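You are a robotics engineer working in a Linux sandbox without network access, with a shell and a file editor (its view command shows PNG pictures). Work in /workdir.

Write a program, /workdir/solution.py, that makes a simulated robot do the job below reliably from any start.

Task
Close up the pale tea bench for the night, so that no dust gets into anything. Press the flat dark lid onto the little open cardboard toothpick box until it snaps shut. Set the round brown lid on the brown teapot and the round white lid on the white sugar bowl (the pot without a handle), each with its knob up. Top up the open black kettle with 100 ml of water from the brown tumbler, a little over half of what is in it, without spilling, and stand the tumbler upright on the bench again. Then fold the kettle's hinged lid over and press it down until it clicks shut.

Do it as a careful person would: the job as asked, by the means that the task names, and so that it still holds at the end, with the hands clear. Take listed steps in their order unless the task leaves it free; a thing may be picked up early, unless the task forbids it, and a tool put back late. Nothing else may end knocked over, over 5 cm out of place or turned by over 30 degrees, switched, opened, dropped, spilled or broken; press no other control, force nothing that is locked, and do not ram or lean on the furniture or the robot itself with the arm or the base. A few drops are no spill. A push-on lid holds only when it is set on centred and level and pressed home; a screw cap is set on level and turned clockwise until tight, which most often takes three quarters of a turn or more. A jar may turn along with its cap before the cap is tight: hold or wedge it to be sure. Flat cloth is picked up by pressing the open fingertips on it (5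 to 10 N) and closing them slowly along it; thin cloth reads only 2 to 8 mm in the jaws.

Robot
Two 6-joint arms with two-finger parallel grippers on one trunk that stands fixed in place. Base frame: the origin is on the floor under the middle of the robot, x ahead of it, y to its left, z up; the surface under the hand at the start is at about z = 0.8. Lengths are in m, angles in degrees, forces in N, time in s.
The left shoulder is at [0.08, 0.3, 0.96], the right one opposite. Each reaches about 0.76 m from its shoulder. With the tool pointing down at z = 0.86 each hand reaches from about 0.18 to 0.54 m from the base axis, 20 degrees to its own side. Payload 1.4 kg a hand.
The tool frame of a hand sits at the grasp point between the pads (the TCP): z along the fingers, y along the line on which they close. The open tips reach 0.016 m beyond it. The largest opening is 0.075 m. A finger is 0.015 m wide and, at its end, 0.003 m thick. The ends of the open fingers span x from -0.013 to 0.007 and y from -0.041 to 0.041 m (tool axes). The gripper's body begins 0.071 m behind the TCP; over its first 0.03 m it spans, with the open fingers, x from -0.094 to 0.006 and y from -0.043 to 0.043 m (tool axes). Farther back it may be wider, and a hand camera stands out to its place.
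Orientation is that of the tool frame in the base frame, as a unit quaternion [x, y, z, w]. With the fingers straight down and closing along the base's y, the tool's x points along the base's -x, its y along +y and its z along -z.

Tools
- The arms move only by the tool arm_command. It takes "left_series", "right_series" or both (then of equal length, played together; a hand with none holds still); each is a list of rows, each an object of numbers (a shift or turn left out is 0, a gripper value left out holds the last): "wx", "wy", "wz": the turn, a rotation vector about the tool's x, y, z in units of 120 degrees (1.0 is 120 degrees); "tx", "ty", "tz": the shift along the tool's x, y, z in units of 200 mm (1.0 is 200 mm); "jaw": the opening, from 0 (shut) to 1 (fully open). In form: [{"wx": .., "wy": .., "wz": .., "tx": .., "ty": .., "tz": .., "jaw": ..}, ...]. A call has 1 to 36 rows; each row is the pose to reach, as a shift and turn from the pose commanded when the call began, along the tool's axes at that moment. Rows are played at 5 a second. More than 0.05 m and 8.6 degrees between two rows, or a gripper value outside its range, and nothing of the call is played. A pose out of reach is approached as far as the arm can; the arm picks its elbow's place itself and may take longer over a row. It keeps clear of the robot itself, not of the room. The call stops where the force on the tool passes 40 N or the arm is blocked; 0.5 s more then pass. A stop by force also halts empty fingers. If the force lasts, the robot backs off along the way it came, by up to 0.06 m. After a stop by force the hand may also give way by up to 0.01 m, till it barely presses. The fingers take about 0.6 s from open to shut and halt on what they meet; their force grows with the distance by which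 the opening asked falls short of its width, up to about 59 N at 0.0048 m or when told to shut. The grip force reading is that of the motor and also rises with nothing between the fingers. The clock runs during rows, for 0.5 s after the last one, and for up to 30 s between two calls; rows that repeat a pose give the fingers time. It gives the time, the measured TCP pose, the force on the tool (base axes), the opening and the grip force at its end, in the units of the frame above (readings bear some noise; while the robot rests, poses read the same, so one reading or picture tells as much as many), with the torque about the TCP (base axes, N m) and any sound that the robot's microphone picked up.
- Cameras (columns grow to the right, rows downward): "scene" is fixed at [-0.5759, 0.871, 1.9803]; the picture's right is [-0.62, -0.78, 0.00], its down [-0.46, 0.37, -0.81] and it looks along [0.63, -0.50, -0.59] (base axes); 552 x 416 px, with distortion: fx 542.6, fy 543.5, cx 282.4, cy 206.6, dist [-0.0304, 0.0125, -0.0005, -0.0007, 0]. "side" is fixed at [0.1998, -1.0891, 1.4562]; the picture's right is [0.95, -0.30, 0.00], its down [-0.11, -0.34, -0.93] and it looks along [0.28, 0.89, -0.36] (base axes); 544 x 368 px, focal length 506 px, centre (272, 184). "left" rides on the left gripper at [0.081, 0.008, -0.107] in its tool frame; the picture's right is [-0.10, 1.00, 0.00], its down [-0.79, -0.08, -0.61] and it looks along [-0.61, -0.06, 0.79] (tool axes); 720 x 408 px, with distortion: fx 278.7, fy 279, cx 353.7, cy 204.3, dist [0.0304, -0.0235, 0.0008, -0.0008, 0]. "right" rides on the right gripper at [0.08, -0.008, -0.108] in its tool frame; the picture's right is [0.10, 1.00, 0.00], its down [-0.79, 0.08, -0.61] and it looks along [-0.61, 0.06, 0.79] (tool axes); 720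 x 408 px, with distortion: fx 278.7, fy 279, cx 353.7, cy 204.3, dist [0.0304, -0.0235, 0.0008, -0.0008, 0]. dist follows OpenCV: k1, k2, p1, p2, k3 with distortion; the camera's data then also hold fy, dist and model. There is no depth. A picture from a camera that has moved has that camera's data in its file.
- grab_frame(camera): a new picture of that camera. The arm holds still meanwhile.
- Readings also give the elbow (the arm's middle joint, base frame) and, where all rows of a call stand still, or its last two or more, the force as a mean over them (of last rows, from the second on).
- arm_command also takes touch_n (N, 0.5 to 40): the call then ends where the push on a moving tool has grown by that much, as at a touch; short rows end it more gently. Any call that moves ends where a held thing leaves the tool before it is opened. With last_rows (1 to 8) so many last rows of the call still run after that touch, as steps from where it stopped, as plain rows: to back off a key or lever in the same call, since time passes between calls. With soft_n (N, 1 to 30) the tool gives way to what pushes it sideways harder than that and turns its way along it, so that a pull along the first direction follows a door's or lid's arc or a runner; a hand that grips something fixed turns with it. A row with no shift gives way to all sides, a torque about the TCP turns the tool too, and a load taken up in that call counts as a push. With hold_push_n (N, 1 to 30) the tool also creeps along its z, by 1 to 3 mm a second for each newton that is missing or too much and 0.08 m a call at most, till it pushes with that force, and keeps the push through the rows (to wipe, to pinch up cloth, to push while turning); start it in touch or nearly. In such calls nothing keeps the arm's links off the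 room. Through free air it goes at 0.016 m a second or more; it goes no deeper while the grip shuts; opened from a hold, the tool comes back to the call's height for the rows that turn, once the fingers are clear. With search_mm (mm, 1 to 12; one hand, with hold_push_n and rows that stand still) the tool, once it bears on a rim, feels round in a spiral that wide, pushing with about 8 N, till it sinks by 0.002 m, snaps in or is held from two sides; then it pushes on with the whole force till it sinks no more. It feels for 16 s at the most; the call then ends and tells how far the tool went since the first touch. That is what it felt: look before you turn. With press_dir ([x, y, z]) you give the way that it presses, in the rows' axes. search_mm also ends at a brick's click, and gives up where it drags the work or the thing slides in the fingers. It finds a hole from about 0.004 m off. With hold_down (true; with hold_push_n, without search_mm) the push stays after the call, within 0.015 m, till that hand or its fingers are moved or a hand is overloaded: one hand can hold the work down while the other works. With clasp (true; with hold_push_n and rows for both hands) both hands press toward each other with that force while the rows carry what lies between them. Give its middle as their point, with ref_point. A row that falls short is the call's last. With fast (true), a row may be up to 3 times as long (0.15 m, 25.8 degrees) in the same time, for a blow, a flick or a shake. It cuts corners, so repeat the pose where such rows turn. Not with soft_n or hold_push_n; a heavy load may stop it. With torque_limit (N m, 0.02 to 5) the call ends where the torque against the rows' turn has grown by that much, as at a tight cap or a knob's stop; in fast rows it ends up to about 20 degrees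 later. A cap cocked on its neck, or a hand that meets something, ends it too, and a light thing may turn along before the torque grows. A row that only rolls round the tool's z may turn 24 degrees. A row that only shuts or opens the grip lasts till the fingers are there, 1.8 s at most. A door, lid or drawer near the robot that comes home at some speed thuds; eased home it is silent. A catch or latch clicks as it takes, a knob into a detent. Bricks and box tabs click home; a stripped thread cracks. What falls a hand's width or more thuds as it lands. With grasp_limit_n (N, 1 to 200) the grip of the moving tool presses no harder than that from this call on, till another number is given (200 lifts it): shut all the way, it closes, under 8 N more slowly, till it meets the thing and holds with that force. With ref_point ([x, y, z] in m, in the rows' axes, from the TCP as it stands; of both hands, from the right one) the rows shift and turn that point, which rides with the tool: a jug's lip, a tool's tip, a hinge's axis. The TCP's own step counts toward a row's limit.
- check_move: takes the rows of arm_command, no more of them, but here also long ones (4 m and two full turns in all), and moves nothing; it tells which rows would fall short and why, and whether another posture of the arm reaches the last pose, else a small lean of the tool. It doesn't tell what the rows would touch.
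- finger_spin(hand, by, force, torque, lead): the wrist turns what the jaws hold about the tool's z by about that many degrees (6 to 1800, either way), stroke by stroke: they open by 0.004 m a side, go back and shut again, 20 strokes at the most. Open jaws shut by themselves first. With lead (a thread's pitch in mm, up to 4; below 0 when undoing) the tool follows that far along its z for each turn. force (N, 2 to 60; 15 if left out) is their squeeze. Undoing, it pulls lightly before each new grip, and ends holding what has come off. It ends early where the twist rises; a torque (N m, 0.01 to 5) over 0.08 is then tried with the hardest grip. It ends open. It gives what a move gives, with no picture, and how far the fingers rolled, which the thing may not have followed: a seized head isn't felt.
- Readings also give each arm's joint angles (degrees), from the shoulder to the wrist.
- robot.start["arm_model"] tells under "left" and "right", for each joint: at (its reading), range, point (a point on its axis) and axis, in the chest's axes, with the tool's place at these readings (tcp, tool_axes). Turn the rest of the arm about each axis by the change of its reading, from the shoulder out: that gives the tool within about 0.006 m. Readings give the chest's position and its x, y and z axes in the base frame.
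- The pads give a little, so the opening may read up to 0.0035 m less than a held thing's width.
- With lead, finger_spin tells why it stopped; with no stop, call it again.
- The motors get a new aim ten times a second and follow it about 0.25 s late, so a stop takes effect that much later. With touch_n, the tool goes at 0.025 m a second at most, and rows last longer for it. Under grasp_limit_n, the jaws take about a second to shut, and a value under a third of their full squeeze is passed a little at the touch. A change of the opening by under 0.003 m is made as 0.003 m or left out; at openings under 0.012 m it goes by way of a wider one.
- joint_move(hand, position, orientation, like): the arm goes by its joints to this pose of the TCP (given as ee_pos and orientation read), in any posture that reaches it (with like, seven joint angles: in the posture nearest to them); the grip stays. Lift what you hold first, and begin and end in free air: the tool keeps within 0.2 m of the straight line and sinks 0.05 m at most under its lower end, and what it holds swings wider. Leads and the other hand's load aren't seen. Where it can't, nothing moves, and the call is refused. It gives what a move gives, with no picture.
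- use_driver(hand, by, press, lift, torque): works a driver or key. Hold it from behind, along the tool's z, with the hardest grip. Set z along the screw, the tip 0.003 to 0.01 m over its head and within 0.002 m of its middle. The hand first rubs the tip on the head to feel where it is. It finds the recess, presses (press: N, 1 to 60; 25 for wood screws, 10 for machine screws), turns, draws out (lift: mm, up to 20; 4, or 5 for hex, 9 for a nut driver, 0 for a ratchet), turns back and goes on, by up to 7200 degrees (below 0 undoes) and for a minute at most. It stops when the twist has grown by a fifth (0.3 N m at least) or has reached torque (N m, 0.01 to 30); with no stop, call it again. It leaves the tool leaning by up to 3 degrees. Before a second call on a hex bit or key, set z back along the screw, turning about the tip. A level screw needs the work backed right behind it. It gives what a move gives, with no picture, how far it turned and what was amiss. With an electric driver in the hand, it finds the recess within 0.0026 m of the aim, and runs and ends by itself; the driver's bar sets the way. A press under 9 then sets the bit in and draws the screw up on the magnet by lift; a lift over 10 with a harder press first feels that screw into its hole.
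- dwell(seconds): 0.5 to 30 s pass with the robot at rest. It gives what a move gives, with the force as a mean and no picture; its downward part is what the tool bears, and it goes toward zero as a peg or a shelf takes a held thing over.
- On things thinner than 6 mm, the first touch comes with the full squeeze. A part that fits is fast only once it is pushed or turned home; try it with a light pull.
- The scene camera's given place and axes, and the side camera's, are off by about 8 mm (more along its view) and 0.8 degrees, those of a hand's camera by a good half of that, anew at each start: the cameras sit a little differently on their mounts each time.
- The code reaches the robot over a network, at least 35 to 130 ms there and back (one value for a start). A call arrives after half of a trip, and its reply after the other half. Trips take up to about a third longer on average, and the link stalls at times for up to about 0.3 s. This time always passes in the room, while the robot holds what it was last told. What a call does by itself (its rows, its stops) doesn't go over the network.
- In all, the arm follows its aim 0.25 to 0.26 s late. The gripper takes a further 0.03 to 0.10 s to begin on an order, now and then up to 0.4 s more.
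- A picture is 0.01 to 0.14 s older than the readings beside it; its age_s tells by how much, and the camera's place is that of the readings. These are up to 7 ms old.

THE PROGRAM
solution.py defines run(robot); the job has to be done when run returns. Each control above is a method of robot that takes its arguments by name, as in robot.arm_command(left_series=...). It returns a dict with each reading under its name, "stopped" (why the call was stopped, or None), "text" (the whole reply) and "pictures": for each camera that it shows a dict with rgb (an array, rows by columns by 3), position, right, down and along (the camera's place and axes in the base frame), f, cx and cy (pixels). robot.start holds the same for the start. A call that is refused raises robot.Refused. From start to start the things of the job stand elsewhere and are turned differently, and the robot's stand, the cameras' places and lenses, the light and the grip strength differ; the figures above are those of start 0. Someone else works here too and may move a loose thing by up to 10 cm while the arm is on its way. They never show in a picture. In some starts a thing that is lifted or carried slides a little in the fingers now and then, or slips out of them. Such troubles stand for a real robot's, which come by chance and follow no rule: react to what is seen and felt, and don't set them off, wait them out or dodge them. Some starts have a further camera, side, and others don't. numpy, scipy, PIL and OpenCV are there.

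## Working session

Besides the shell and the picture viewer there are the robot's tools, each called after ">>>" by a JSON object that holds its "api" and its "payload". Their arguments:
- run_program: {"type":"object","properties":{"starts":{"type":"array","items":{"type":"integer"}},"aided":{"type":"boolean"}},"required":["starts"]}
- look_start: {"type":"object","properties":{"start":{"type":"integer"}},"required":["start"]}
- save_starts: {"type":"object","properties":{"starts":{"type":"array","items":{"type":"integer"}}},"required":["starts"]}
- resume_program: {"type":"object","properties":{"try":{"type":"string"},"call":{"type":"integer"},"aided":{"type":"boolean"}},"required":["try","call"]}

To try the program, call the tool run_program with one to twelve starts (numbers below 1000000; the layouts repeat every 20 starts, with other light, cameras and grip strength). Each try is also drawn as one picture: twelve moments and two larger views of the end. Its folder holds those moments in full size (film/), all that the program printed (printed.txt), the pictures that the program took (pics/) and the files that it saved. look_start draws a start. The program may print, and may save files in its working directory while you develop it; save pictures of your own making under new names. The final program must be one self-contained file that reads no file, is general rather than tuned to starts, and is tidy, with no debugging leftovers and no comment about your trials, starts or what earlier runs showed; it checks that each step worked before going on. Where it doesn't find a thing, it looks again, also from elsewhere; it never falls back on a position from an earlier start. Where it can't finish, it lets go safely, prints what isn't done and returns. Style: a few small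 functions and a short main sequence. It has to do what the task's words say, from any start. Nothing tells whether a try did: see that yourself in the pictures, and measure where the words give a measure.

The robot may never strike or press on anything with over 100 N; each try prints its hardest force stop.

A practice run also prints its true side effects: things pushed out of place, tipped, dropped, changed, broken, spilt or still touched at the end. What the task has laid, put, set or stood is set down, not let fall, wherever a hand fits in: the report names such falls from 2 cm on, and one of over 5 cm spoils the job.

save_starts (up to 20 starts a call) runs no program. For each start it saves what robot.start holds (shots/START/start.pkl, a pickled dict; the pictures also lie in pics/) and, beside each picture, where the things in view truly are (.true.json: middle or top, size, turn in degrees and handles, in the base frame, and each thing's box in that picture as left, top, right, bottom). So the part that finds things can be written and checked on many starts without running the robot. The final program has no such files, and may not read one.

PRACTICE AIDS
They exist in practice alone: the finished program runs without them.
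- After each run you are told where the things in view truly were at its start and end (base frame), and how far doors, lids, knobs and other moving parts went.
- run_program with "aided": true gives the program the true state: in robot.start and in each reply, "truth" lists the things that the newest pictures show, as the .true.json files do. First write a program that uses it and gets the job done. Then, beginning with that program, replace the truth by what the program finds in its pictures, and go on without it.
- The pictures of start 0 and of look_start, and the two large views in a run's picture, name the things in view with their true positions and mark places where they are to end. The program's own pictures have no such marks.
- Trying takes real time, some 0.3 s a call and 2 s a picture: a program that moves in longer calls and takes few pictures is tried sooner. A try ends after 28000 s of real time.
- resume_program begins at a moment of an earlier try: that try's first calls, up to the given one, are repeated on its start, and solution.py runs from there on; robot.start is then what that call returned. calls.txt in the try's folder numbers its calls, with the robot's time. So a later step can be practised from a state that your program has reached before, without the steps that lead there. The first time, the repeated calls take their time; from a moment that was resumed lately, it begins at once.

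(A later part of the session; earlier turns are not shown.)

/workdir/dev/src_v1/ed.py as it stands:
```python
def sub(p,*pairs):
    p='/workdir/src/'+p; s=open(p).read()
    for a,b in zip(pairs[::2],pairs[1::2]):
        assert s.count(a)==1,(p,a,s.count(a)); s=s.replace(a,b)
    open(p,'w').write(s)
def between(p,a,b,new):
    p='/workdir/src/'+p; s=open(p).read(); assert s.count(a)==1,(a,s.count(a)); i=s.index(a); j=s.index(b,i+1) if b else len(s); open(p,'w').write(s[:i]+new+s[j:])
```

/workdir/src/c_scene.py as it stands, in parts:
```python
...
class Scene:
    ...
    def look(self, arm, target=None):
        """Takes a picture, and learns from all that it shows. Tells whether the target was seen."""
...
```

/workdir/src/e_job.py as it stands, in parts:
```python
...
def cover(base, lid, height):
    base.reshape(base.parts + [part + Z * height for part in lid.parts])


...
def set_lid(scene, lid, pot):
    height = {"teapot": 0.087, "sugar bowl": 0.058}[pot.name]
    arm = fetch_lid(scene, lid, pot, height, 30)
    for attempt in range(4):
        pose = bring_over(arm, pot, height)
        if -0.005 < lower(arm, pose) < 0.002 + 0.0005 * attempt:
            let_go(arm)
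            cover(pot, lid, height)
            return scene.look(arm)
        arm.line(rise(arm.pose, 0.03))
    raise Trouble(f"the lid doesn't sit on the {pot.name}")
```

```bash
cd /workdir/src; cat e_pour.py tap.py mk.sh
```

```text
# ---------------------------------------------------------------- pouring

DOSE = 100
LIP = np.array([0, -0.033, 0.13])
TUMBLER_GRIP = shift(z=0.094) @ pointing(0, 70) @ shift(z=-0.007)


def bore(z):
    return 26 + 5.3 * z / 130


def content(level, angle=0.0):
    """The ml in the tumbler, tipped by angle, when the water crosses its axis at level (mm)."""
    z = np.arange(6.05, 130, 0.1)
    cut = np.clip((level - z) / (bore(z) * np.tan(np.radians(angle)) + 0.05), -1, 1)
    return (bore(z) ** 2 * (np.arccos(-cut) + cut * np.sqrt(1 - cut ** 2))).sum() / 1e4


def angle_keeping(ml):
    """The tilt at which the tumbler holds this much, level with its lip."""
    angles = np.arange(89.0, 20, -1)
    return np.interp(ml, [content(130 - bore(130) * np.tan(np.radians(angle)), angle) for angle in angles], angles)


def pouring(kettle, heading, angle, inset=0.0):
    """The tumbler's pose with its lip over the kettle, and to one side of the lower finger."""
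    lip = kettle.pose @ shift(-0.003, -0.018, np.interp(angle, [48, 78], [0.286, 0.248])) @ turn(Z, heading)
    return lip @ shift(y=np.interp(angle, [42, 48], [0.03, 0]) - inset) @ turn(X, angle) @ frame(-LIP) @ turn(Z, -17)


def mouth_views(arm, tumbler):
    """Poses from which the hand's camera looks down into the tumbler, the steepest first."""
    mouth = place(tumbler.pose, Z * 0.13)
    facing, views = turn(Z, arm.heading(mouth)), []
    for yaw, lean, roll in grid([-30, -15, 0, 15, 30], np.arange(0, 61, 10), [0, -60, 60, -80, 80, -100, 100]):
        turned = facing @ pointing(yaw, lean) @ turn(Z, roll)
        for eye in grid([0, -0.015, -0.03, -0.045], [0, -0.015, 0.015, -0.03, 0.03], [0.11, 0.14]):
            x, y, depth = -place(facing, eye) @ (turned @ arm.mount)[:3, :3]
            if abs(x) < 0.85 * depth and -0.42 * depth < y < (0.1 if abs(x) > 0.7 * depth else -0.3) * depth:
                pose = shift(*mouth + place(facing, eye) - place(turned, arm.mount[:3, 3])) @ turned
                views.append((max(0.2, norm(eye[:2]) / eye[2]) + eye[2] + 0.2 * max(0, -y / depth - 0.2), pose))
    return (pose for _, pose in sorted(views, key=lambda view: view[0]) if strain(arm, [pose]) < 3.5)


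def water_level(view, pose):
    """The height in mm of the water's edge, from its size beside that of the tumbler's mouth; or None."""
    mouth = [lathe((33.3, 130))]
    points, normals = view.outline([place(pose, mouth[0])])
    steps = grid(*[np.linspace(-0.012, 0.012, 25)] * 2, [-0.006, 0, 0.006])
    best = steps[view.contrast(view.project(points + steps[:, None]), normals, "red", 2).argmax()]
    rim = Fit(view, mouth, "red", 0.3, shift(*best) @ pose, spread(5, 0.01), swell=0.01)
    view.free = view.free * view.paint([place(rim.pose, lathe((30.5, 130)))], 0)
    levels = np.arange(10.0, 120)
    rings = [view.outline([place(rim.pose, lathe((bore(level), level)))]) for level in levels]
    level = levels[np.argmax([view.contrast(view.project(points), normals, "water", 2) for points, normals in rings])]
    for _ in range(4):
        edge = Fit(view, [lathe((bore(level), level))], "water", 0.5, rim.pose, np.diag([1e-6, 1e-6, 1e-4, 1e-9, 1e-9, 1e-9]),
                   reaches=(4, 3), swell=0.01)
        level += edge.step[2] * 800
    return level if rim.good(0.7, 0.4) and edge.good(0.6, 0.4) else None


def measure_water(arm, tumbler):
    """The ml in the standing tumbler, by the middle one of three views."""
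    def level_from(pose):
        arm.go(pose)
        return water_level(arm.picture(), tumbler.pose)

    arm.set_jaws(JAW)
    levels = list(islice(filter(None, map(level_from, islice(mouth_views(arm, tumbler), 0, 15, 3))), 3))
    if not levels:
        tumbler.sure = False
        raise Trouble("can't see the water in the tumbler")
    return content(np.median(levels))


def plan_pour(scene, tumbler, kettle):
    plans = []
    for arm in scene.arms:
        grips = [turn(Z, arm.heading(tumbler.pose[:3, 3]) + aside) for aside in (0, -15, 15, -30, 30)]
        tools = [frame(tumbler.pose[:3, 3]) @ facing @ TUMBLER_GRIP for facing in grips]
        cost, tool = cheapest((strain(arm, [tool, tool @ shift(z=-0.09), rise(tool, 0.22)], [tumbler]), tool) for tool in tools)
        for heading in range(35, 71, 5):
            poses = [pouring(kettle, heading, angle, inset) @ TUMBLER_GRIP for angle, inset in ((42, 0), (55, 0), (70, 0.01), (80, 0.019))]
            plans.append((cost + strain(arm, poses, [tumbler]) + abs(heading - 50) / 20, (arm, tool, heading)))
    return best_plan(plans)


def check_rim(arm):
    """Sees from its rim how far the held tumbler has slid down in the fingers; with too little hold left, nothing is poured."""
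    check_grip(arm)
    view, slides = arm.picture(steady=False), np.arange(-0.006, 0.036, 0.001)
    view.pose, view.free = arm.mount, view.unladen
    rims = view.project(place(arm.held, lathe((33.3, 130))[15:25] - Z * slides[:, None, None]))
    scores = sum(view.contrast(rims, np.array([0, 1]), "pink", width) for width in (2, 5))
    if scores.max() > max(4, scores[np.abs(slides) < 0.0025].max() + 3):
        arm.held = arm.held @ shift(z=-slides[scores.argmax()])
    if inv(arm.held)[2, 3] > TUMBLER_GRIP[2, 3] + 0.012:
        raise Trouble("the tumbler has slid in the fingers")


def pour(arm, kettle, heading, angle):
    """Tips the held tumbler over the kettle up to the angle, and brings it back upright. A thin flow creeps back along
    the wall before it drips: so the pour begins briskly, and the lip goes farther in as the flow dies down."""
    tipped = lambda angle, inset=0.0: pouring(kettle, heading, angle, inset) @ inv(arm.held)
    high = rise(arm.pose, 0.19)
    arm.line(high, 0.6)
    check_rim(arm)
    arm.line(tipped(42), 0.5)
    try:
        arm.settle(tipped(42), 4, degrees=1, tries=3)
        arm.line(tipped(48), 0.3)
        for short in (6, 3.5, 2, 1, 0.4, 0, 0, 0):
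            if short > 1:
                check_rim(arm)
            arm.line(tipped(angle - short, 0.019 - 0.002 * short), 1 if short > 5 else 0.3)
    finally:
        if arm.width > 0.006:
            arm.follow([tipped(55, 0.012), tipped(48), tipped(42)], 0.5)
            arm.line(high, 0.5)


def top_up(scene, tumbler, kettle):
    """Pours until the level has fallen by the dose. Some water lags behind the tilt; each pour tells how much."""
    lag, aim = 8, None
    for _ in range(4):
        left = measure_water(plan_pour(scene, tumbler, kettle)[0], tumbler)
        scene.full = scene.full or left
        if scene.full - left > DOSE - 7:
            return print(f"Poured {scene.full - left:.0f} ml into the kettle.")
        if "click" in scene.heard:
            raise Trouble("the kettle's lid has fallen to")
        lag = lag if aim is None else (lag + left - aim) / 2
        aim = scene.full - DOSE - lag
        arm, tool, heading = plan_pour(scene, tumbler, kettle)
        scene.state[tumbler.slot[2]] = np.arctan2(tool[1, 2], tool[0, 2])
        grasp(arm, tumbler, TUMBLER_GRIP, 0.065, 50, (0.09, 0.055))
        lift(arm, tumbler, 3.7 + left / 100)
        scene.look(arm, kettle)
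        if not kettle.sure:
            raise Trouble("the kettle isn't where it was")
        pour(arm, kettle, heading, angle_keeping(aim))
        put_back(arm)
    raise Trouble("too little water comes out")


# ---------------------------------------------------------------- the kettle's lid

def plan_fold(scene, kettle):
    plans = []
    for arm in scene.arms:
        for yaw, lean in grid([60, 75, 90, 105], [70, 80, 88, 95]):
            grip = shift(-0.0746, 0, 0.022) @ pointing(yaw, lean) @ shift(-0.001, 0, -0.007)
            tools = [kettle.pose @ hinge(angle) @ grip for angle in np.linspace(scene.lid_angle, 0, 4)]
            cost = strain(arm, tools + [tools[0] @ shift(z=-0.07)], [kettle], 0.045)
            plans.append((cost + abs(yaw - 90) / 30 + (lean / 60) ** 2, (arm, grip)))
    return best_plan(plans)


def shut_kettle(scene, kettle):
    """Folds the lid over by its knob and presses it down. If the knob isn't there, the lid may have fallen to."""
    arm, grip = plan_fold(scene, kettle)
    start = kettle.pose @ hinge(scene.lid_angle) @ grip @ shift(z=-0.07)
    arm.set_jaws(0.048)
    arm.go(start)
    arm.settle(start, 3, tries=3)
    scene.track(arm.picture(), arm, kettle.detail)
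    try:
        close_on(arm, kettle, hinge(scene.lid_angle) @ grip, 0.021, 20)
    except Trouble:
        scene.swing_lid(OPEN - scene.lid_angle)
        raise
    arm.follow([kettle.pose @ hinge(angle) @ grip for angle in np.linspace(scene.lid_angle, 0, 12)], 0.35)
    scene.swing_lid(0)
    clicked = press(arm, "click", 24)
    let_go(arm, 0.07)
    if not clicked:
        raise Trouble("the kettle's lid isn't shut")


# ---------------------------------------------------------------- the job

STEPS = [("shut the toothpick box", shut_box, "box lid", "box"),
         ("set the lid on the teapot", set_lid, "teapot lid", "teapot"),
         ("set the lid on the sugar bowl", set_lid, "sugar lid", "sugar bowl"),
         ("top up the kettle", top_up, "tumbler", "kettle"),
         ("shut the kettle", shut_kettle, "kettle")]


def withdraw(arm):
    """Empties the hand and takes it out of the way; what has fallen out of it is to be looked for again."""
    if arm.thing:
        arm.set_jaws(0)
        if arm.width < 0.006:
            arm.thing.sure, arm.thing.loose, arm.thing = False, True, None
            arm.set_jaws(0.04)
        else:
            with suppress(Trouble):
                arm.line(rise(arm.pose, 0.03), 0.5)
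            put_back(arm)
    elif arm.shut:
        let_go(arm)
    arm.park()


def clear_hands(scene):
    for arm in scene.arms:
        withdraw(arm)


def persist(scene, step, *names):
    """Tries a step until it has worked; tells whether it has."""
    things = [scene.things[name] for name in names]
    for _ in range(4):
        try:
            clear_hands(scene)
            survey(scene, things)
            step(scene, *things)
            return True
        except Trouble as trouble:
            print("Trouble:", trouble)
            for thing in things:
                thing.sure = thing.sure and not thing.stands
    return False


def run(robot):
    scene = Scene()
    for arm in [Arm(robot, scene, side) for side in ("left", "right")]:
        with suppress(Trouble):
            arm.calibrate()
    with suppress(Trouble):
        survey(scene, scene.things.values(), least=3)
    undone = [title for title, *step in STEPS if not persist(scene, *step)]
    persist(scene, clear_hands)
    print("Not done: " + "; ".join(undone) if undone else "The tea bench is closed up.")


# ---- DEV
import pickle, time, functools
LOG=[]; TRUTH={}; NOTE=[]
np.set_printoptions(precision=1,suppress=True,linewidth=160)
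class Tap:
    def __init__(s,robot):
        s.r=robot; s.start=robot.start; s.Refused=robot.Refused; s.n=0; s.t=0; LOG.append(('start',{},robot.start))
    def __getattr__(s,name):
        f=getattr(s.r,name)
        def call(**kw):
            r=f(**kw); s.n+=1; s.t=r.get('time_s',s.t); q=dict(r)
            for t in r.get('truth',[]) or []: TRUTH[t['name']]=t
            if q.get('pictures'): q['pictures']={c:{**p,'rgb':cv2.imencode('.png',p['rgb'])[1]} for c,p in q['pictures'].items()}
            LOG.append((name,kw,q)); return r
        return call
def mm(a,b): return gap(a,b)*np.r_[[1000]*3,[57.3]*3]
def note(*a): NOTE.append('%d t%.0f p%d '%(ROBOT.n,ROBOT.t,sum(e[0]=='grab_frame' for e in LOG))+' '.join(str(x) for x in a))
def spy(name,show):
    f=globals()[name]
    def g(*a,**k):
        h=getattr(a[0],'held',None)
        try: r=f(*a,**k)
        except Trouble as e: note(name,'TROUBLE',e); raise
        note(name,*show(a,r,h)); return r
    globals()[name]=g
spy('confirm',lambda a,r,h:(a[1].name,r,a[1].pose[:2,3]*1000))
spy('close_on',lambda a,r,h:(a[0].side,a[1].name,'w%.1f'%(a[0].width*1000),'lean%.0f'%(180-tilt(a[0].pose)),mm(a[1].pose@a[2],a[0].pose)))
spy('check_hold',lambda a,r,h:(r,mm(h,a[0].held),))
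spy('check_rim',lambda a,r,h:(mm(h,a[0].held)[:3],))
spy('inspect',lambda a,r,h:())
spy('lower',lambda a,r,h:('%.1f'%(r*1000),mm(a[1],a[0].pose@a[0].held),a[0].force))
spy('hook_on',lambda a,r,h:('%.1f'%(r*1000),a[0].force))
spy('press',lambda a,r,h:(r,a[0].scene.heard))
spy('let_go',lambda a,r,h:())
spy('survey',lambda a,r,h:())
spy('measure_water',lambda a,r,h:('%.1f'%r,))
spy('pour',lambda a,r,h:(a[2],'%.1f'%a[3]))
_pic=Arm.picture
def _picture(arm,**k):
    v=_pic(arm,**k); sc=arm.scene
    LOG.append(('mark',{},dict(side=arm.side,state=sc.state.copy(),cov=sc.cov.astype('f4'),q=[a.q for a in sc.arms],w=[a.width for a in sc.arms],lash=[a.lash for a in sc.arms],mount=arm.mount,thing=arm.thing and arm.thing.name,held=arm.held,lid=sc.lid_angle,
        flags={n:(t.stands,t.sure,t.loose,len(t.parts)) for n,t in sc.things.items()})))
    return v
Arm.picture=_picture
_run=run
def run(robot):
    global ROBOT
    ROBOT=Tap(robot)
    try: _run(ROBOT)
    finally: pickle.dump(LOG,open('log.pkl','wb')); open('notes.txt','w').write('\n'.join(NOTE)+'\n')
#!/bin/bash
cd /workdir/src; cat a_geo.py b_view.py c_scene.py d_arm.py $(ls e_*.py 2>/dev/null) > lib.py; cat lib.py "$@" > /workdir/solution.py; python3 -m py_compile /workdir/solution.py
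```

```bash
cd /workdir/runs; for s in 0 2 17; do echo == $s; grep -v "survey$\|let_go\|check_rim \[0. 0. 0.\]" 036_start$s/notes.txt | cut -c1-190; done; cat ../src/rel.py ../src/tr.py ../src/mv.py
```

```text
== 0
39 t63 p10 confirm box lid True [383.4 226.9]
42 t66 p11 confirm box lid True [382.7 227. ]
45 t71 p11 close_on left box lid w61.8 lean28 [ 1.9 -0.2 -1.   0.1 -0.   0. ]
54 t79 p14 confirm box True [436.  212.5]
56 t81 p15 check_hold False [0. 0. 0. 0. 0. 0.]
61 t87 p17 check_hold True [-0.1 -0.2 -0.3  0.   0.1 -0. ]
61 t87 p17 inspect
66 t93 p19 confirm box True [435.6 212.6]
68 t94 p20 check_hold False [0. 0. 0. 0. 0. 0.]
76 t109 p20 hook_on 2.5 [ 3.4  0.5 -1. ]
79 t112 p20 press True heard: snap
87 t137 p21 confirm teapot lid False [368.3 -94.8]
101 t174 p24 confirm teapot lid True [369.5 -96. ]
104 t177 p25 confirm teapot lid True [369. -96.]
106 t181 p25 close_on right teapot lid w14.9 lean30 [-0.7  0.2 -0.9  0.1  0.2 -0. ]
113 t190 p27 confirm teapot True [ 595.6 -221.4]
115 t192 p28 check_hold True [ 0.4  0.3  0.2 -0.1 -0.1  0. ]
125 t202 p28 lower -2.0 [ 2.3  0.4 -1.9  0.1 -0.8  0.1] [3.1 1.2 4.6]
138 t232 p31 confirm sugar lid True [346.2  74.4]
141 t235 p32 confirm sugar lid True [346.3  75.3]
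146 t242 p32 close_on right sugar lid w18.6 lean40 [ 0.7  0.1 -0.4  0.1 -0.2  0. ]
154 t254 p34 confirm sugar bowl True [651.6 -90.5]
156 t255 p35 check_hold True [-0.8  0.7 -0.4 -0.5  0.1  0.4]
170 t270 p35 lower 6.2 [ 6.   1.6  6.4  0.4 -1.3 -0.2] [5.2 2.1 3.5]
178 t278 p37 confirm sugar bowl True [653.8 -90. ]
180 t280 p38 check_hold True [ 0.2  0.  -0.3 -0.   0.5  0.1]
193 t292 p38 lower 4.8 [-0.2 -0.6  4.8 -0.1 -0.1 -0.1] [-9.  -2.9 -0.8]
199 t298 p40 confirm sugar bowl True [653.7 -89.4]
201 t300 p41 check_hold True [ 0.2 -0.1 -0.3  0.1  0.5 -0. ]
212 t311 p41 lower -1.4 [ 2.   2.  -1.3  0.6 -0.7  0.2] [6.1 1.7 2.8]
229 t351 p45 measure_water 179.7
233 t361 p46 confirm tumbler True [532.2 326.7]
236 t363 p47 confirm tumbler True [532.  326.5]
238 t367 p47 close_on left tumbler w65.6 lean70 [-0.3 -0.6  1.3 -0.1  0.1 -0.2]
263 t412 p53 pour 50 74.1
266 t417 p54 check_hold True [ 0.  -0.2 -0.   0.   0.  -0.1]
278 t428 p54 lower -0.6 [ 4.5  0.1 -0.4 -0.  -1.2  0.1] [ 1.3 -1.5  3.3]
294 t462 p58 measure_water 75.7
303 t488 p59 close_on left kettle w23.2 lean88 [-0.4  0.6 -1.1  0.2  0.3  0.4]
306 t502 p59 press True heard: snapheard: click
== 2
36 t57 p9 confirm box lid True [429.7 177.9]
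39 t60 p10 confirm box lid True [429.6 178.1]
45 t68 p10 close_on left box lid w61.7 lean15 [-0.1  1.6 -1.5  0.1 -0.3  0.3]
52 t76 p12 confirm box True [407.6  71.1]
54 t78 p13 check_hold True [-0.9  0.5 -0.6 -0.4 -0.1  0.5]
62 t92 p13 hook_on 1.9 [ 3.4 -1.7 -0.3]
65 t96 p13 press True heard: snap
74 t120 p14 confirm teapot lid True [ 412.4 -223.7]
77 t123 p15 confirm teapot lid True [ 412.1 -223.5]
81 t129 p15 close_on right teapot lid w14.8 lean30 [ 1.1 -0.7 -0.8  0.1 -0.4 -0.4]
89 t140 p17 confirm teapot True [ 558.5 -292.9]
91 t142 p18 check_hold True [ 0.1 -0.2  0.2  0.1 -0.2 -0. ]
100 t151 p18 lower -0.6 [ 0.5  0.9 -0.6 -0.  -0.4  0.4] [-3.9  0.6  1.6]
111 t179 p20 confirm sugar lid True [406.8 -49.8]
114 t182 p21 confirm sugar lid True [406.6 -49.5]
119 t190 p21 close_on right sugar lid w19.0 lean51 [ 0.3 -0.2  0.1  0.1  0.1 -0.2]
127 t200 p23 confirm sugar bowl True [ 700.4 -103.7]
129 t201 p24 check_hold True [-0.2  0.1 -0.1  0.1 -0.  -0.1]
143 t215 p24 lower 6.5 [-4.6  1.   6.4  0.   1.2  0.2] [-14.5  -4.8  -1.9]
154 t225 p27 confirm sugar bowl True [ 699.9 -104.1]
156 t227 p28 check_hold True [-0.1 -0.2  0.2  0.2 -0.3 -0.3]
168 t238 p28 lower 1.2 [ 2.2  1.1  1.2  0.1 -0.4  0. ] [7.9 4.7 4.1]
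186 t267 p33 measure_water 181.9
191 t277 p34 confirm tumbler True [579.9 279.4]
195 t281 p35 confirm tumbler True [579.6 279. ]
198 t286 p35 close_on left tumbler w65.9 lean70 [ 1.4  0.6  0.3 -0.2 -0.4 -0.2]
221 t328 p40 pour 50 73.8
224 t333 p41 check_hold True [ 0.1 -0.1 -0.1  0.   0.  -0. ]
235 t343 p41 lower -0.5 [ 3.9  0.5 -0.4 -0.1 -1.   0.3] [-3.2  0.4  3.1]
250 t366 p45 measure_water 83.3
261 t394 p46 close_on left kettle w23.0 lean89 [-0.6  1.8  0.7 -0.5 -0.1  0.4]
264 t408 p46 press True heard: snapheard: click
== 17
37 t61 p9 confirm box lid True [480.4 229.4]
40 t64 p10 confirm box lid True [480.1 229.9]
42 t68 p10 close_on left box lid w36.9 lean15 [-1.7  0.3 -1.7  0.1  0.2  0.3]
49 t76 p12 confirm box True [440.4 129.5]
51 t77 p13 check_hold True [ 0.2 -1.7 -0.3  0.1 -0.2 -0.9]
59 t92 p13 hook_on 2.4 [-4.1  0.9  0. ]
62 t96 p13 press True heard: snap
70 t120 p14 confirm teapot lid True [ 454.7 -244. ]
73 t123 p15 confirm teapot lid True [ 454.5 -244.4]
80 t133 p15 close_on right teapot lid w14.7 lean40 [-1.2 -1.1 -0.2 -0.2  0.2 -0.2]
87 t143 p17 confirm teapot True [ 631.5 -227.7]
89 t144 p18 check_hold True [-0.  -0.2  0.1  0.1 -0.  -0.1]
99 t154 p18 lower 1.1 [ 1.3  0.4  1.1  0.1 -0.4 -0. ] [-2.5 -0.3  3.2]
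110 t183 p20 confirm sugar lid False [446.2 -24. ]
132 t233 p25 confirm sugar lid True [527.8  20.8]
135 t236 p26 confirm sugar lid True [528.3  20.5]
138 t241 p26 close_on right sugar lid w18.6 lean46 [-0.2 -0.5 -2.   0.  -0.1 -0.1]
147 t250 p29 confirm sugar bowl True [630.5 -21. ]
149 t251 p30 check_hold True [ 0.1 -0.   0.1 -0.1  0.5  0.1]
158 t260 p30 lower -0.2 [ 2.2  0.9 -0.2  0.2 -0.6  0. ] [3.9 1.8 4.2]
176 t309 p34 measure_water 179.9
180 t318 p35 confirm tumbler True [629.8 330.2]
183 t320 p36 confirm tumbler True [629.5 330.1]
185 t324 p36 close_on left tumbler w65.7 lean70 [ 2.8  0.1  3.3 -0.1 -0.3 -0.2]
208 t363 p41 pour 65 74.0
213 t369 p43 check_hold True [ 1.2 -1.8 -2.8  0.3  1.5 -0.7]
225 t379 p43 lower -2.5 [ 3.7 -0.5 -2.5 -0.1 -0.7 -0. ] [-3.3 -0.4  4. ]
242 t424 p47 measure_water 80.8
253 t451 p48 close_on left kettle w23.1 lean89 [-0.5  1.   1.  -0.  -0.5 -0. ]
256 t465 p48 press True heard: snapheard: click
"rel.py run start from to lidname basename: true relative pose (base's frame) through calls"
from dv import *
run,s,i,j,ln,bn=sys.argv[1:7]; T={}; b0=None
for n,a,kw,q in moves(load(run,s)):
    for t in q.get('truth',[]) or []: T[t['name']]=t
    if int(i)<=n<=int(j):
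        l,b=T[NAMES[ln]],T[NAMES[bn]]; b0=b0 or (np.array(b['centre']),a.reading[:3,3]); R=spin(-Z*np.radians(b['yaw']))
        print(n,a.side[0],R@(np.array(l['centre'])-b['centre'])*1000,(l['yaw']-b['yaw']+90)%180-90,l['tilt'],b['tilt'],'box',R@(b['centre']-b0[0])*1000,b['yaw'],'| read',R@(a.reading[:3,3]-b0[1])*1000,R@(gap(a.reading,a.command)*MD)[:3],R@a.force,[l for l in q['text'].splitlines() if l.startswith('heard')])
"tr.py run start [names]: changes of the truth through a run"
from dv import *
L=load(*sys.argv[1:3]); last={}; n=0; p=0; held=None
for name,kw,q in L:
    if name=='mark': held=q['thing']; continue
    n+=name!='start'; p+=name=='grab_frame'
    for t in q.get('truth',[]) or []:
        if 'centre' not in t: continue
        k=t['name']; v=np.r_[np.array(t['centre'])*1000,t.get('yaw',0),t.get('tilt',0)]
        if len(sys.argv)>3 and not any(s in k for s in sys.argv[3:]): continue
        if k in last and np.abs(v-last[k]).max()>.5: print(n,'p%d'%p,k,v,v-last[k])
        last[k]=v
"mv.py run start i j k... : pictures with overlays of the marks (state before the picture is used) and after"
from dv import *
def marks(run,s):
    L=load(run,s); r=Fake(L[0][2]); sc=Scene(); arms={x:Arm(r,sc,x) for x in('left','right')}; T={t['name']:t for t in r.start.get('truth',[])}; n=0
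    for name,kw,q in L[1:]:
        if name=='mark':
            sc.state=q['state'].copy(); sc.cov=q['cov'].astype(float)
            for a,qq,w in zip(sc.arms,q['q'],q['w']): a.q=qq; a.width=w; a.thing=None
            for a,l in zip(sc.arms,q.get('lash',[0,0])): a.lash=l
            a=arms[q['side']]; a.thing=q['thing'] and sc.things[q['thing']]; a.held=q['held']; a.mount=q.get('mount',a.mount)
            if q['lid']!=sc.lid_angle: sc.swing_lid(q['lid'])
            for k,(st,su,lo,np_) in q['flags'].items():
                t=sc.things[k]; t.stands,t.sure,t.loose=st,su,lo
                if np_>len(t.parts):
                    l,h={'box':('box lid',.013),'teapot':('teapot lid',.087),'sugar bowl':('sugar lid',.058)}[k]; cover(t,sc.things[l],h)
            yield n,sc,a,T
        else:
            for t in q.get('truth',[]) or []: T[t['name']]=t
            if name=='grab_frame': r.frame=q; n+=1
def overlay(sc,a,g=.5,knob=False):
    v=a.picture(); im=show(v,sc,[t.detail.solids() for t in sc.standing() if t.detail],gamma=g)
    if a.thing: dots(im,v.project(v.outline([place(a.pose,p) for p in a.load],70)[0]),(255,0,0))
    return im
if __name__=='__main__':
    run,s=sys.argv[1:3]; want=list(map(int,sys.argv[3:])); ims=[]
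    for n,sc,a,T in marks(run,s):
        if n in want:
            im=overlay(sc,a,knob=True); cv2.putText(im,str(n)+a.side[0],(5,20),0,.7,(255,255,0),2); ims.append(im)
        elif a.bench_colour is None: a.picture()
    sheet(ims,2)
```

```bash
cd /workdir/src; export OMP_NUM_THREADS=1; python3 tr.py 036 17 sugar | head -20; echo; python3 rel.py 036 0 156 213 "sugar lid" "sugar bowl" | cut -c1-200; echo;  python3 rel.py 036 2 129 169 "sugar lid" "sugar bowl" | cut -c1-200
```

```text
107 p19 sugar bowl lid [ 527.   21.  818. -164.    0.] [81. 44.  0. -3.  0.]
138 p26 sugar bowl lid [ 527.   20.  818. -164.    0.] [ 0. -1.  0.  0.  0.]
139 p26 sugar bowl lid [ 528.   19.  818. -164.    0.] [ 1. -1.  0.  0.  0.]
140 p26 sugar bowl lid [ 525.   18.  841. -164.    1.] [-3. -1. 23.  0.  1.]
143 p27 sugar bowl lid [ 577.  -12.  936. -164.    0.] [ 52. -30.  95.   0.  -1.]
145 p28 sugar bowl lid [ 576.  -13.  936. -164.    1.] [-1. -1.  0.  0.  1.]
147 p29 sugar bowl lid [ 576.  -13.  936. -164.    0.] [ 0.  0.  0.  0. -1.]
150 p30 sugar bowl lid [ 630.  -19.  919. -165.    1.] [ 54.  -6. -17.  -1.   1.]
151 p30 sugar bowl lid [ 629.  -21.  902. -164.    0.] [ -1.  -2. -17.   1.  -1.]
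152 p30 sugar bowl lid [ 630.  -21.  898. -164.    1.] [ 1.  0. -4.  0.  1.]
153 p30 sugar bowl lid [ 630.  -21.  891. -164.    0.] [ 0.  0. -7.  0. -1.]
154 p30 sugar bowl lid [ 629.  -21.  883. -164.    0.] [-1.  0. -8.  0.  0.]
155 p30 sugar bowl lid [ 629.  -21.  880. -164.    1.] [ 0.  0. -3.  0.  1.]
156 p30 sugar bowl lid [ 631.  -20.  876. -164.    1.] [ 2.  1. -4.  0.  0.]
157 p30 sugar bowl lid [ 630.  -21.  876. -164.    0.] [-1. -1.  0.  0. -1.]
158 p30 sugar bowl lid [ 631.  -20.  876. -164.    0.] [1. 1. 0. 0. 0.]

157 r [-3.8  1.5 81. ] -36.0 0 0 box [0. 0. 0.] 97.0 | read [0. 0. 0.] [ 1.1 -0.8 -2.6] [-2.4  8.7 -2.8] []
158 r [-4.2  6.6 60. ] -35.0 1 0 box [0. 0. 0.] 97.0 | read [  0.8   4.1 -19. ] [ 1.8 -2.7 14.7] [  3.4 -16.9   1.4] []
159 r [-2.5  4.3 62. ] -35.0 0 0 box [0. 0. 0.] 97.0 | read [  2.1   2.5 -17.9] [ 2.2 -2.8 13.8] [ 1.6 -5.8 -0.7] []
160 r [-1.7  2.2 61. ] -35.0 0 0 box [0. 0. 0.] 97.0 | read [  1.5   0.7 -18.6] [ 1.  -1.8 10.3] [ 2.4 -6.1  0.1] []
161 r [-2.4  5.3 52. ] -35.0 0 0 box [0. 0. 0.] 97.0 | read [ -0.2   2.5 -27. ] [ 0.6 -2.9 13.5] [  3.2 -11.9   0.2] []
162 r [-1.9  1.2 56. ] -35.0 1 0 box [0. 0. 0.] 97.0 | read [  0.5  -0.6 -25.2] [-0.5 -3.1 -0.4] [-2.9 15.  -1.9] []
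163 r [-2.4  5.3 54. ] -35.0 0 0 box [0. 0. 0.] 97.0 | read [ -0.2   3.2 -26.6] [ 0.2 -2.3 -0.7] [-0.1  2.9 -1.7] []
164 r [-3.7  2.5 55. ] -35.0 1 0 box [0. 0. 0.] 97.0 | read [ -1.   -0.1 -25.9] [-1.7 -3.3  0.2] [-2.3  7.6 -1.9] []
165 r [-3.4  5.5 54. ] -36.0 1 0 box [0. 0. 0.] 97.0 | read [ -1.5   3.2 -27.3] [-0.7 -2.9  0.7] [-2.   9.4 -2.1] []
166 r [-3.6  3.5 52. ] -36.0 0 0 box [0. 0. 0.] 97.0 | read [ -1.1   0.8 -28.6] [-0.8 -1.9  1.5] [-0.  -3.3  0.9] []
167 r [-3.6  3.5 52. ] -35.0 0 0 box [0. 0. 0.] 97.0 | read [ -1.4   0.9 -28.9] [-0.1 -1.8  1.1] [0.4 0.6 0. ] []
168 r [-2.9  1.4 51. ] -35.0 0 0 box [0. 0. 0.] 97.0 | read [ -0.9  -0.9 -29. ] [0.4 0.2 0.5] [  3.8 -13.6   3.4] []
169 r [-3.6  3.5 51. ] -35.0 1 0 box [0. 0. 0.] 97.0 | read [  0.6   2.1 -30.9] [ 0.  -0.  -6.4] [-3.8 14.7 -1.7] []
170 r [-2.2 -1.7 51. ] -36.0 1 0 box [0. 0. 0.] 97.0 | read [  2.6  -3.  -30.4] [ -1.    5.8 -15.9] [ 1.5 -5.4  3.5] []
171 r [-4.4  5.6 73. ] -36.0 1 0 box [0. 0. 0.] 97.0 | read [ 0.7  3.7 -9. ] [ 1.1 -2.  -3.4] [-3.4 12.9 -3.2] []
174 r [-66.7   6.2 125. ] -21.0 1 0 box [0. 0. 0.] 97.0 | read [-67.7   2.9  42.4] [ 0.5 -1.7 -0.5] [-0.4  9.  -3.8] []
175 r [-65.8   6.1 107. ] -20.0 1 0 box [0. 0. 0.] 97.0 | read [-67.7   2.1  24.3] [ 0.2 -1.3 -6. ] [ 0.5  2.1 -0.6] []
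176 r [-66.5   8.2 112. ] -21.0 1 0 box [0. 0. 0.] 97.0 | read [-68.5   3.4  30.5] [ 0.6 -1.8  7. ] [  1.3 -11.8   2.2] []
181 r [-4.   0.5 76. ] -21.0 1 0 box [0. 0. 0.] 97.0 | read [-0.5 -2.7 -5.4] [ 1.6 -1.5  0.1] [ 0.6 -5.1  1.2] []
182 r [-2.5  4.3 63. ] -20.0 1 0 box [0. 0. 0.] 97.0 | read [  0.3   1.3 -16.7] [ 2.9 -4.1 20. ] [ 1.5 -7.1 -0.4] []
183 r [-1.   0.1 67. ] -21.0 0 0 box [0. 0. 0.] 97.0 | read [  0.5  -2.4 -13.4] [ 0.5 -3.5 17. ] [ 1.  -5.7 -0.8] []
184 r [-2.   0.2 60. ] -21.0 0 0 box [0. 0. 0.] 97.0 | read [ -1.9  -2.5 -19.8] [-0.8 -3.7 14.6] [ 2.1 -9.1  1.1] []
185 r [-3.   0.4 58. ] -21.0 1 0 box [0. 0. 0.] 97.0 | read [ -1.8  -2.5 -22.7] [-2.5 -3.5  9.6] [-1.8  6.8 -2.3] []
186 r [-3.   0.4 58. ] -21.0 0 0 box [0. 0. 0.] 97.0 | read [ -2.4  -2.7 -23.4] [-1.5 -2.2 -4. ] [ 0.9 -0.9 -0.4] []
187 r [-3.1 -0.6 56. ] -21.0 0 0 box [0. 0. 0.] 97.0 | read [ -3.2  -2.7 -25.9] [-1.7 -1.7 -6.6] [ 0.7 -1.1  0.4] []
188 r [-3.   0.4 51. ] -21.0 0 0 box [0. 0. 0.] 97.0 | read [ -2.   -2.3 -30.7] [-0.7 -1.3 -5.9] [ 0.1 -0.9  1.6] []
189 r [-3.5 -3.6 51. ] -20.0 1 0 box [0. 0. 0.] 97.0 | read [ -0.1  -4.9 -30.9] [ 0.2  1.9 -7.2] [-0.5 -1.1  1.5] []
190 r [-3.3 -2.6 50. ] -21.0 1 0 box [0. 0. 1.] 97.0 | read [  0.2  -4.3 -30.5] [ 0.2  3.9 -1.9] [ 0.6 -1.2  0.3] []
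191 r [-1.9  1.2 50. ] -21.0 0 0 box [0. 0. 1.] 97.0 | read [  0.9  -0.7 -31.2] [ 1.   4.1 -6.3] [-2.5 10.5 -2.3] []
192 r [-2.1 -0.7 50. ] -21.0 0 0 box [0. 0. 1.] 97.0 | read [  1.1  -2.7 -31.2] [ -1.8   5.9 -16.7] [  2.8 -12.3   4.2] []
193 r [-1.9  1.2 50. ] -21.0 1 0 box [0. 0. 1.] 97.0 | read [ -0.   -1.1 -31.7] [ -1.8   4.7 -12.3] [-1.8  9.3 -0.8] []
194 r [-3.1  7.4 70. ] -21.0 3 0 box [0. 0. 0.] 97.0 | read [ -1.2   4.2 -12.3] [-0.4 -1.2 -1.7] [-2.7 13.  -3.6] []
197 r [-67.7   6.3 112. ] -21.0 1 0 box [0. 0. 0.] 97.0 | read [-69.9   2.1  30.7] [ 2.7 -1.7 13.7] [-0.8  8.  -4.9] []
202 r [-0.5  4.1 81. ] -21.0 1 0 box [0. 0. 0.] 97.0 | read [ 2.5  1.3 -0.3] [ 1.  -3.9 -3.3] [-1.4  6.8 -1.3] []
203 r [ 1.2  1.9 66. ] -21.0 1 0 box [0. 0. 0.] 97.0 | read [  1.1  -1.2 -13.9] [-1.5 -4.4 14. ] [ 2.3 -6.1  0.8] []
204 r [-3.   0.4 64. ] -21.0 1 0 box [0. 0. 0.] 97.0 | read [ -3.3  -1.9 -16.8] [-1.1 -4.5 14.4] [ 0.7  1.2 -1.6] []
205 r [-2.2 -1.7 64. ] -21.0 1 0 box [0. 0. 0.] 97.0 | read [ -0.9  -3.9 -16.9] [ 0.3 -1.3 -2.5] [ 1.  -2.6  0.5] []
206 r [-2.9  1.4 65. ] -21.0 1 0 box [0. 0. 0.] 97.0 | read [ -1.   -0.6 -16.3] [ 0.3 -2.7  0.4] [-2.3 12.8 -3.8] []
207 r [-1.9  1.2 60. ] -21.0 0 0 box [0. 0. 0.] 97.0 | read [  1.3  -1.4 -21.1] [ 1.1 -1.4 -3.8] [-0.4 -2.6  2.2] []
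208 r [-1.9  1.2 57. ] -21.0 0 0 box [0. 0. 0.] 97.0 | read [  1.3  -1.1 -23.6] [-0.1 -1.7 -5.2] [ 0.9 -9.1  1.9] []
209 r [-2.9  1.4 53. ] -21.0 1 0 box [0. 0. 0.] 97.0 | read [  0.7  -0.9 -28.3] [-0.3 -2.1 -3.9] [ 1.7 -7.4  1.4] []
210 r [-1.   0.1 45. ] -20.0 1 0 box [0. 0. 0.] 97.0 | read [ -0.7  -2.3 -36.5] [-0.9 -1.7  1.4] [-0.2  5.4 -0.6] []
211 r [-0.1 -1.  43. ] -21.0 0 0 box [0. 0. 1.] 97.0 | read [ -0.4  -3.6 -37.3] [-4.1 -0.5 -2.6] [ 0.4 -4.1  1.2] []
212 r [-0.1 -1.  44. ] -21.0 0 0 box [0. 0. 0.] 97.0 | read [ -0.7  -3.5 -37.7] [ -6.2   3.6 -13.8] [ 0.9 -6.3  2.8] []
213 r [-1.1 -0.9 44. ] -21.0 1 0 box [0. 0. 0.] 97.0 | read [ -0.3  -3.  -37.2] [-0.5 -0.5 -0.5] [-1.1  6.6 -1.2] []

130 r [-3.1 -0.7 90. ] 12.0 1 0 box [0. 0. 0.] 149.0 | read [0. 0. 0.] [ 0.1  0.4 -9.5] [-1.1 -2.1  1. ] []
131 r [ 0.9  6.3 55. ] 11.0 1 0 box [0. 0. 0.] 149.0 | read [  5.6   4.4 -33.4] [-1.9 -5.  14.6] [ 1.1  2.6 -3. ] []
132 r [-1.   1.7 59. ] 11.0 1 0 box [0. 0. 0.] 149.0 | read [  4.9  -1.1 -29.9] [-0.9 -6.2 11.1] [ 1.9  1.5 -1. ] []
133 r [-2.2 -0.2 56. ] 11.0 1 0 box [0. 0. 0.] 149.0 | read [  3.3  -2.4 -32.4] [-1.1 -3.6 12.6] [-5.4 -4.1 -0.5] []
134 r [ 0.9  0.5 57. ] 12.0 0 0 box [0. 0. 0.] 149.0 | read [  3.9   0.3 -30.6] [-0.9 -4.  12.8] [-8.  -9.2 -0.8] []
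135 r [-0.5  0.9 57. ] 11.0 1 0 box [0. 0. 0.] 149.0 | read [  2.8   1.2 -31.1] [-4.4 -2.3 11.4] [-1.5 -2.1 -1. ] []
136 r [-0.5  0.9 52. ] 11.0 1 0 box [0. 0. 0.] 149.0 | read [  1.8   1.3 -37.2] [-4.2 -2.7 12.5] [ 6.7  5.5 -1.4] []
137 r [-3.1 -0.7 51. ] 11.0 1 0 box [0. 0. 0.] 149.0 | read [  0.6  -0.2 -37.7] [-2.2 -2.   7. ] [ 0.1 -1.3 -0.4] []
138 r [-1.9  1.2 53. ] 11.0 1 0 box [0. 0. 0.] 149.0 | read [  1.6   1.1 -36.3] [-1.5 -2.4  6.9] [ 6.3  6.1 -2. ] []
139 r [-2.7  0.7 51. ] 11.0 1 0 box [0. 0. 0.] 149.0 | read [  2.1  -0.5 -38. ] [-0.6 -1.   0.2] [-4.  -2.8  1.7] []
140 r [-3.9 -1.2 51. ] 11.0 2 0 box [0. 0. 0.] 149.0 | read [  2.   -2.4 -38.5] [  3.   -0.  -10.5] [-3.5 -3.9  2.4] []
141 r [-3.9 -1.2 51. ] 11.0 2 0 box [0. 0. 0.] 149.0 | read [  2.   -2.3 -38.5] [ 4.7  1.2 -5.7] [-1.2 -1.5  1.3] []
142 r [-3.1 -0.7 51. ] 11.0 2 0 box [0. 0. 0.] 149.0 | read [  2.5  -2.7 -38.5] [ 6.7  2.9 -6.4] [-0.   0.4  0.8] []
143 r [ 1.7  1.1 49. ] 13.0 0 1 box [0.3 1.4 1. ] 147.0 | read [  8.4   0.3 -39.4] [ 3.6  1.4 -6.4] [ 9.5 11.9 -1.9] []
144 r [ 4.6  4.  70. ] 12.0 2 0 box [0.3 1.4 0. ] 148.0 | read [ 12.2   4.9 -25.4] [-0.8 -3.8  6.6] [ 4.9  6.6 -1.2] []
149 r [38.5 44.1 74. ] 12.0 2 0 box [0.3 1.4 0. ] 148.0 | read [38.3 38.   0.1] [-0.5 -3.3 16.7] [-1.6 -0.6 -3.5] []
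150 r [ 30.6  32.1 107. ] 12.0 2 0 box [0.3 1.4 0. ] 148.0 | read [36.3 32.8 17.7] [ 0.2 -3.  13.1] [-0.4 -0.3 -1.3] []
151 r [35.7 35.3 93. ] 13.0 0 0 box [0.3 1.4 0. ] 148.0 | read [39.8 36.8  3. ] [-0.7 -2.5  4.5] [-0.   0.2 -1.4] []
152 r [ 32.7  34.6 101. ] 12.0 1 0 box [0.3 1.4 0. ] 148.0 | read [36.  36.8 11.7] [-2.5 -1.8  0.8] [ 4.1  4.2 -1.7] []
157 r [-2.1 -6.  87. ] 12.0 2 0 box [0.3 1.4 0. ] 148.0 | read [ 2.5 -2.3 -5.7] [-1.9  1.3 -2.6] [-2.5 -3.1  1.6] []
158 r [ 2.7  5.2 56. ] 12.0 1 0 box [0.3 1.4 0. ] 148.0 | read [  4.8   6.4 -32.3] [-6.3 -2.6 20.5] [ 0.2 -0.1 -2.5] []
159 r [-2.5 -1.6 61. ] 12.0 1 0 box [0.3 1.4 0. ] 148.0 | read [  1.2   0.4 -27.4] [-4.2 -2.  15.7] [ -8.6 -11.    0.5] []
160 r [-0.5  0.8 60. ] 12.0 1 0 box [0.3 1.4 0. ] 148.0 | read [  2.6   2.  -29.1] [-4.8 -1.4  4.6] [ 4.3  4.8 -1.7] []
161 r [-3.6  0.1 60. ] 12.0 1 0 box [0.3 1.4 0. ] 148.0 | read [  0.4   1.  -29. ] [-1.9 -1.1 -4.5] [-1.9 -2.7  1.9] []
162 r [ 0.3  1.4 57. ] 12.0 0 0 box [0.3 1.4 0. ] 148.0 | read [  5.2   0.7 -32.3] [-1.2 -3.6  2.8] [ 4.4  5.7 -1.6] []
163 r [-3.1 -0.7 54. ] 12.0 1 0 box [0.3 1.4 0. ] 148.0 | read [  2.2  -0.4 -33.7] [-0.7 -2.6  8.7] [ -9.2 -11.4   1.1] []
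164 r [-0.5  0.8 55. ] 12.0 0 0 box [0.3 1.4 0. ] 148.0 | read [  5.6  -0.1 -33.1] [-1.6 -3.1 12. ] [-6.  -5.2 -1. ] []
165 r [-2.8  0.6 53. ] 12.0 1 0 box [0.3 1.4 0. ] 148.0 | read [  3.8  -0.  -35.1] [-1.3 -2.6  5.1] [-4.7 -4.7  0.8] []
166 r [ 0.5 -0.8 46. ] 12.0 0 0 box [0.3 1.4 0. ] 148.0 | read [  5.1  -0.1 -42.5] [-2.5 -2.2  7.4] [-4.4 -5.8  0.9] []
167 r [-0.8 -0.5 43. ] 13.0 0 0 box [0.3 1.4 1. ] 147.0 | read [  2.3   0.8 -45.1] [-4.2  0.1  5.1] [-3.2 -5.   2.7] []
168 r [-0.8 -0.5 43. ] 13.0 1 1 box [0. 0. 1.] 147.0 | read [  1.1  -0.  -44.6] [-2.9  2.9 -9.8] [-4.1 -8.2  4.1] []
169 r [-0.8 -0.5 43. ] 13.0 1 1 box [0. 0. 1.] 147.0 | read [  1.7  -0.7 -45.3] [-0.7  0.6  0.7] [ 3.9  4.3 -0.4] []
```

```bash
cd /workdir/src; cat > /tmp/p.py <<'EOF'
from ed import *
sub('e_job.py','''            cover(pot, lid, height)
            return scene.look(arm)
''','''            cover(pot, lid, height)
            scene.look(arm)
            return
''')
EOF
PYTHONPATH=. python3 /tmp/p.py; ./mk.sh tap.py
```

```text
(no output)
```

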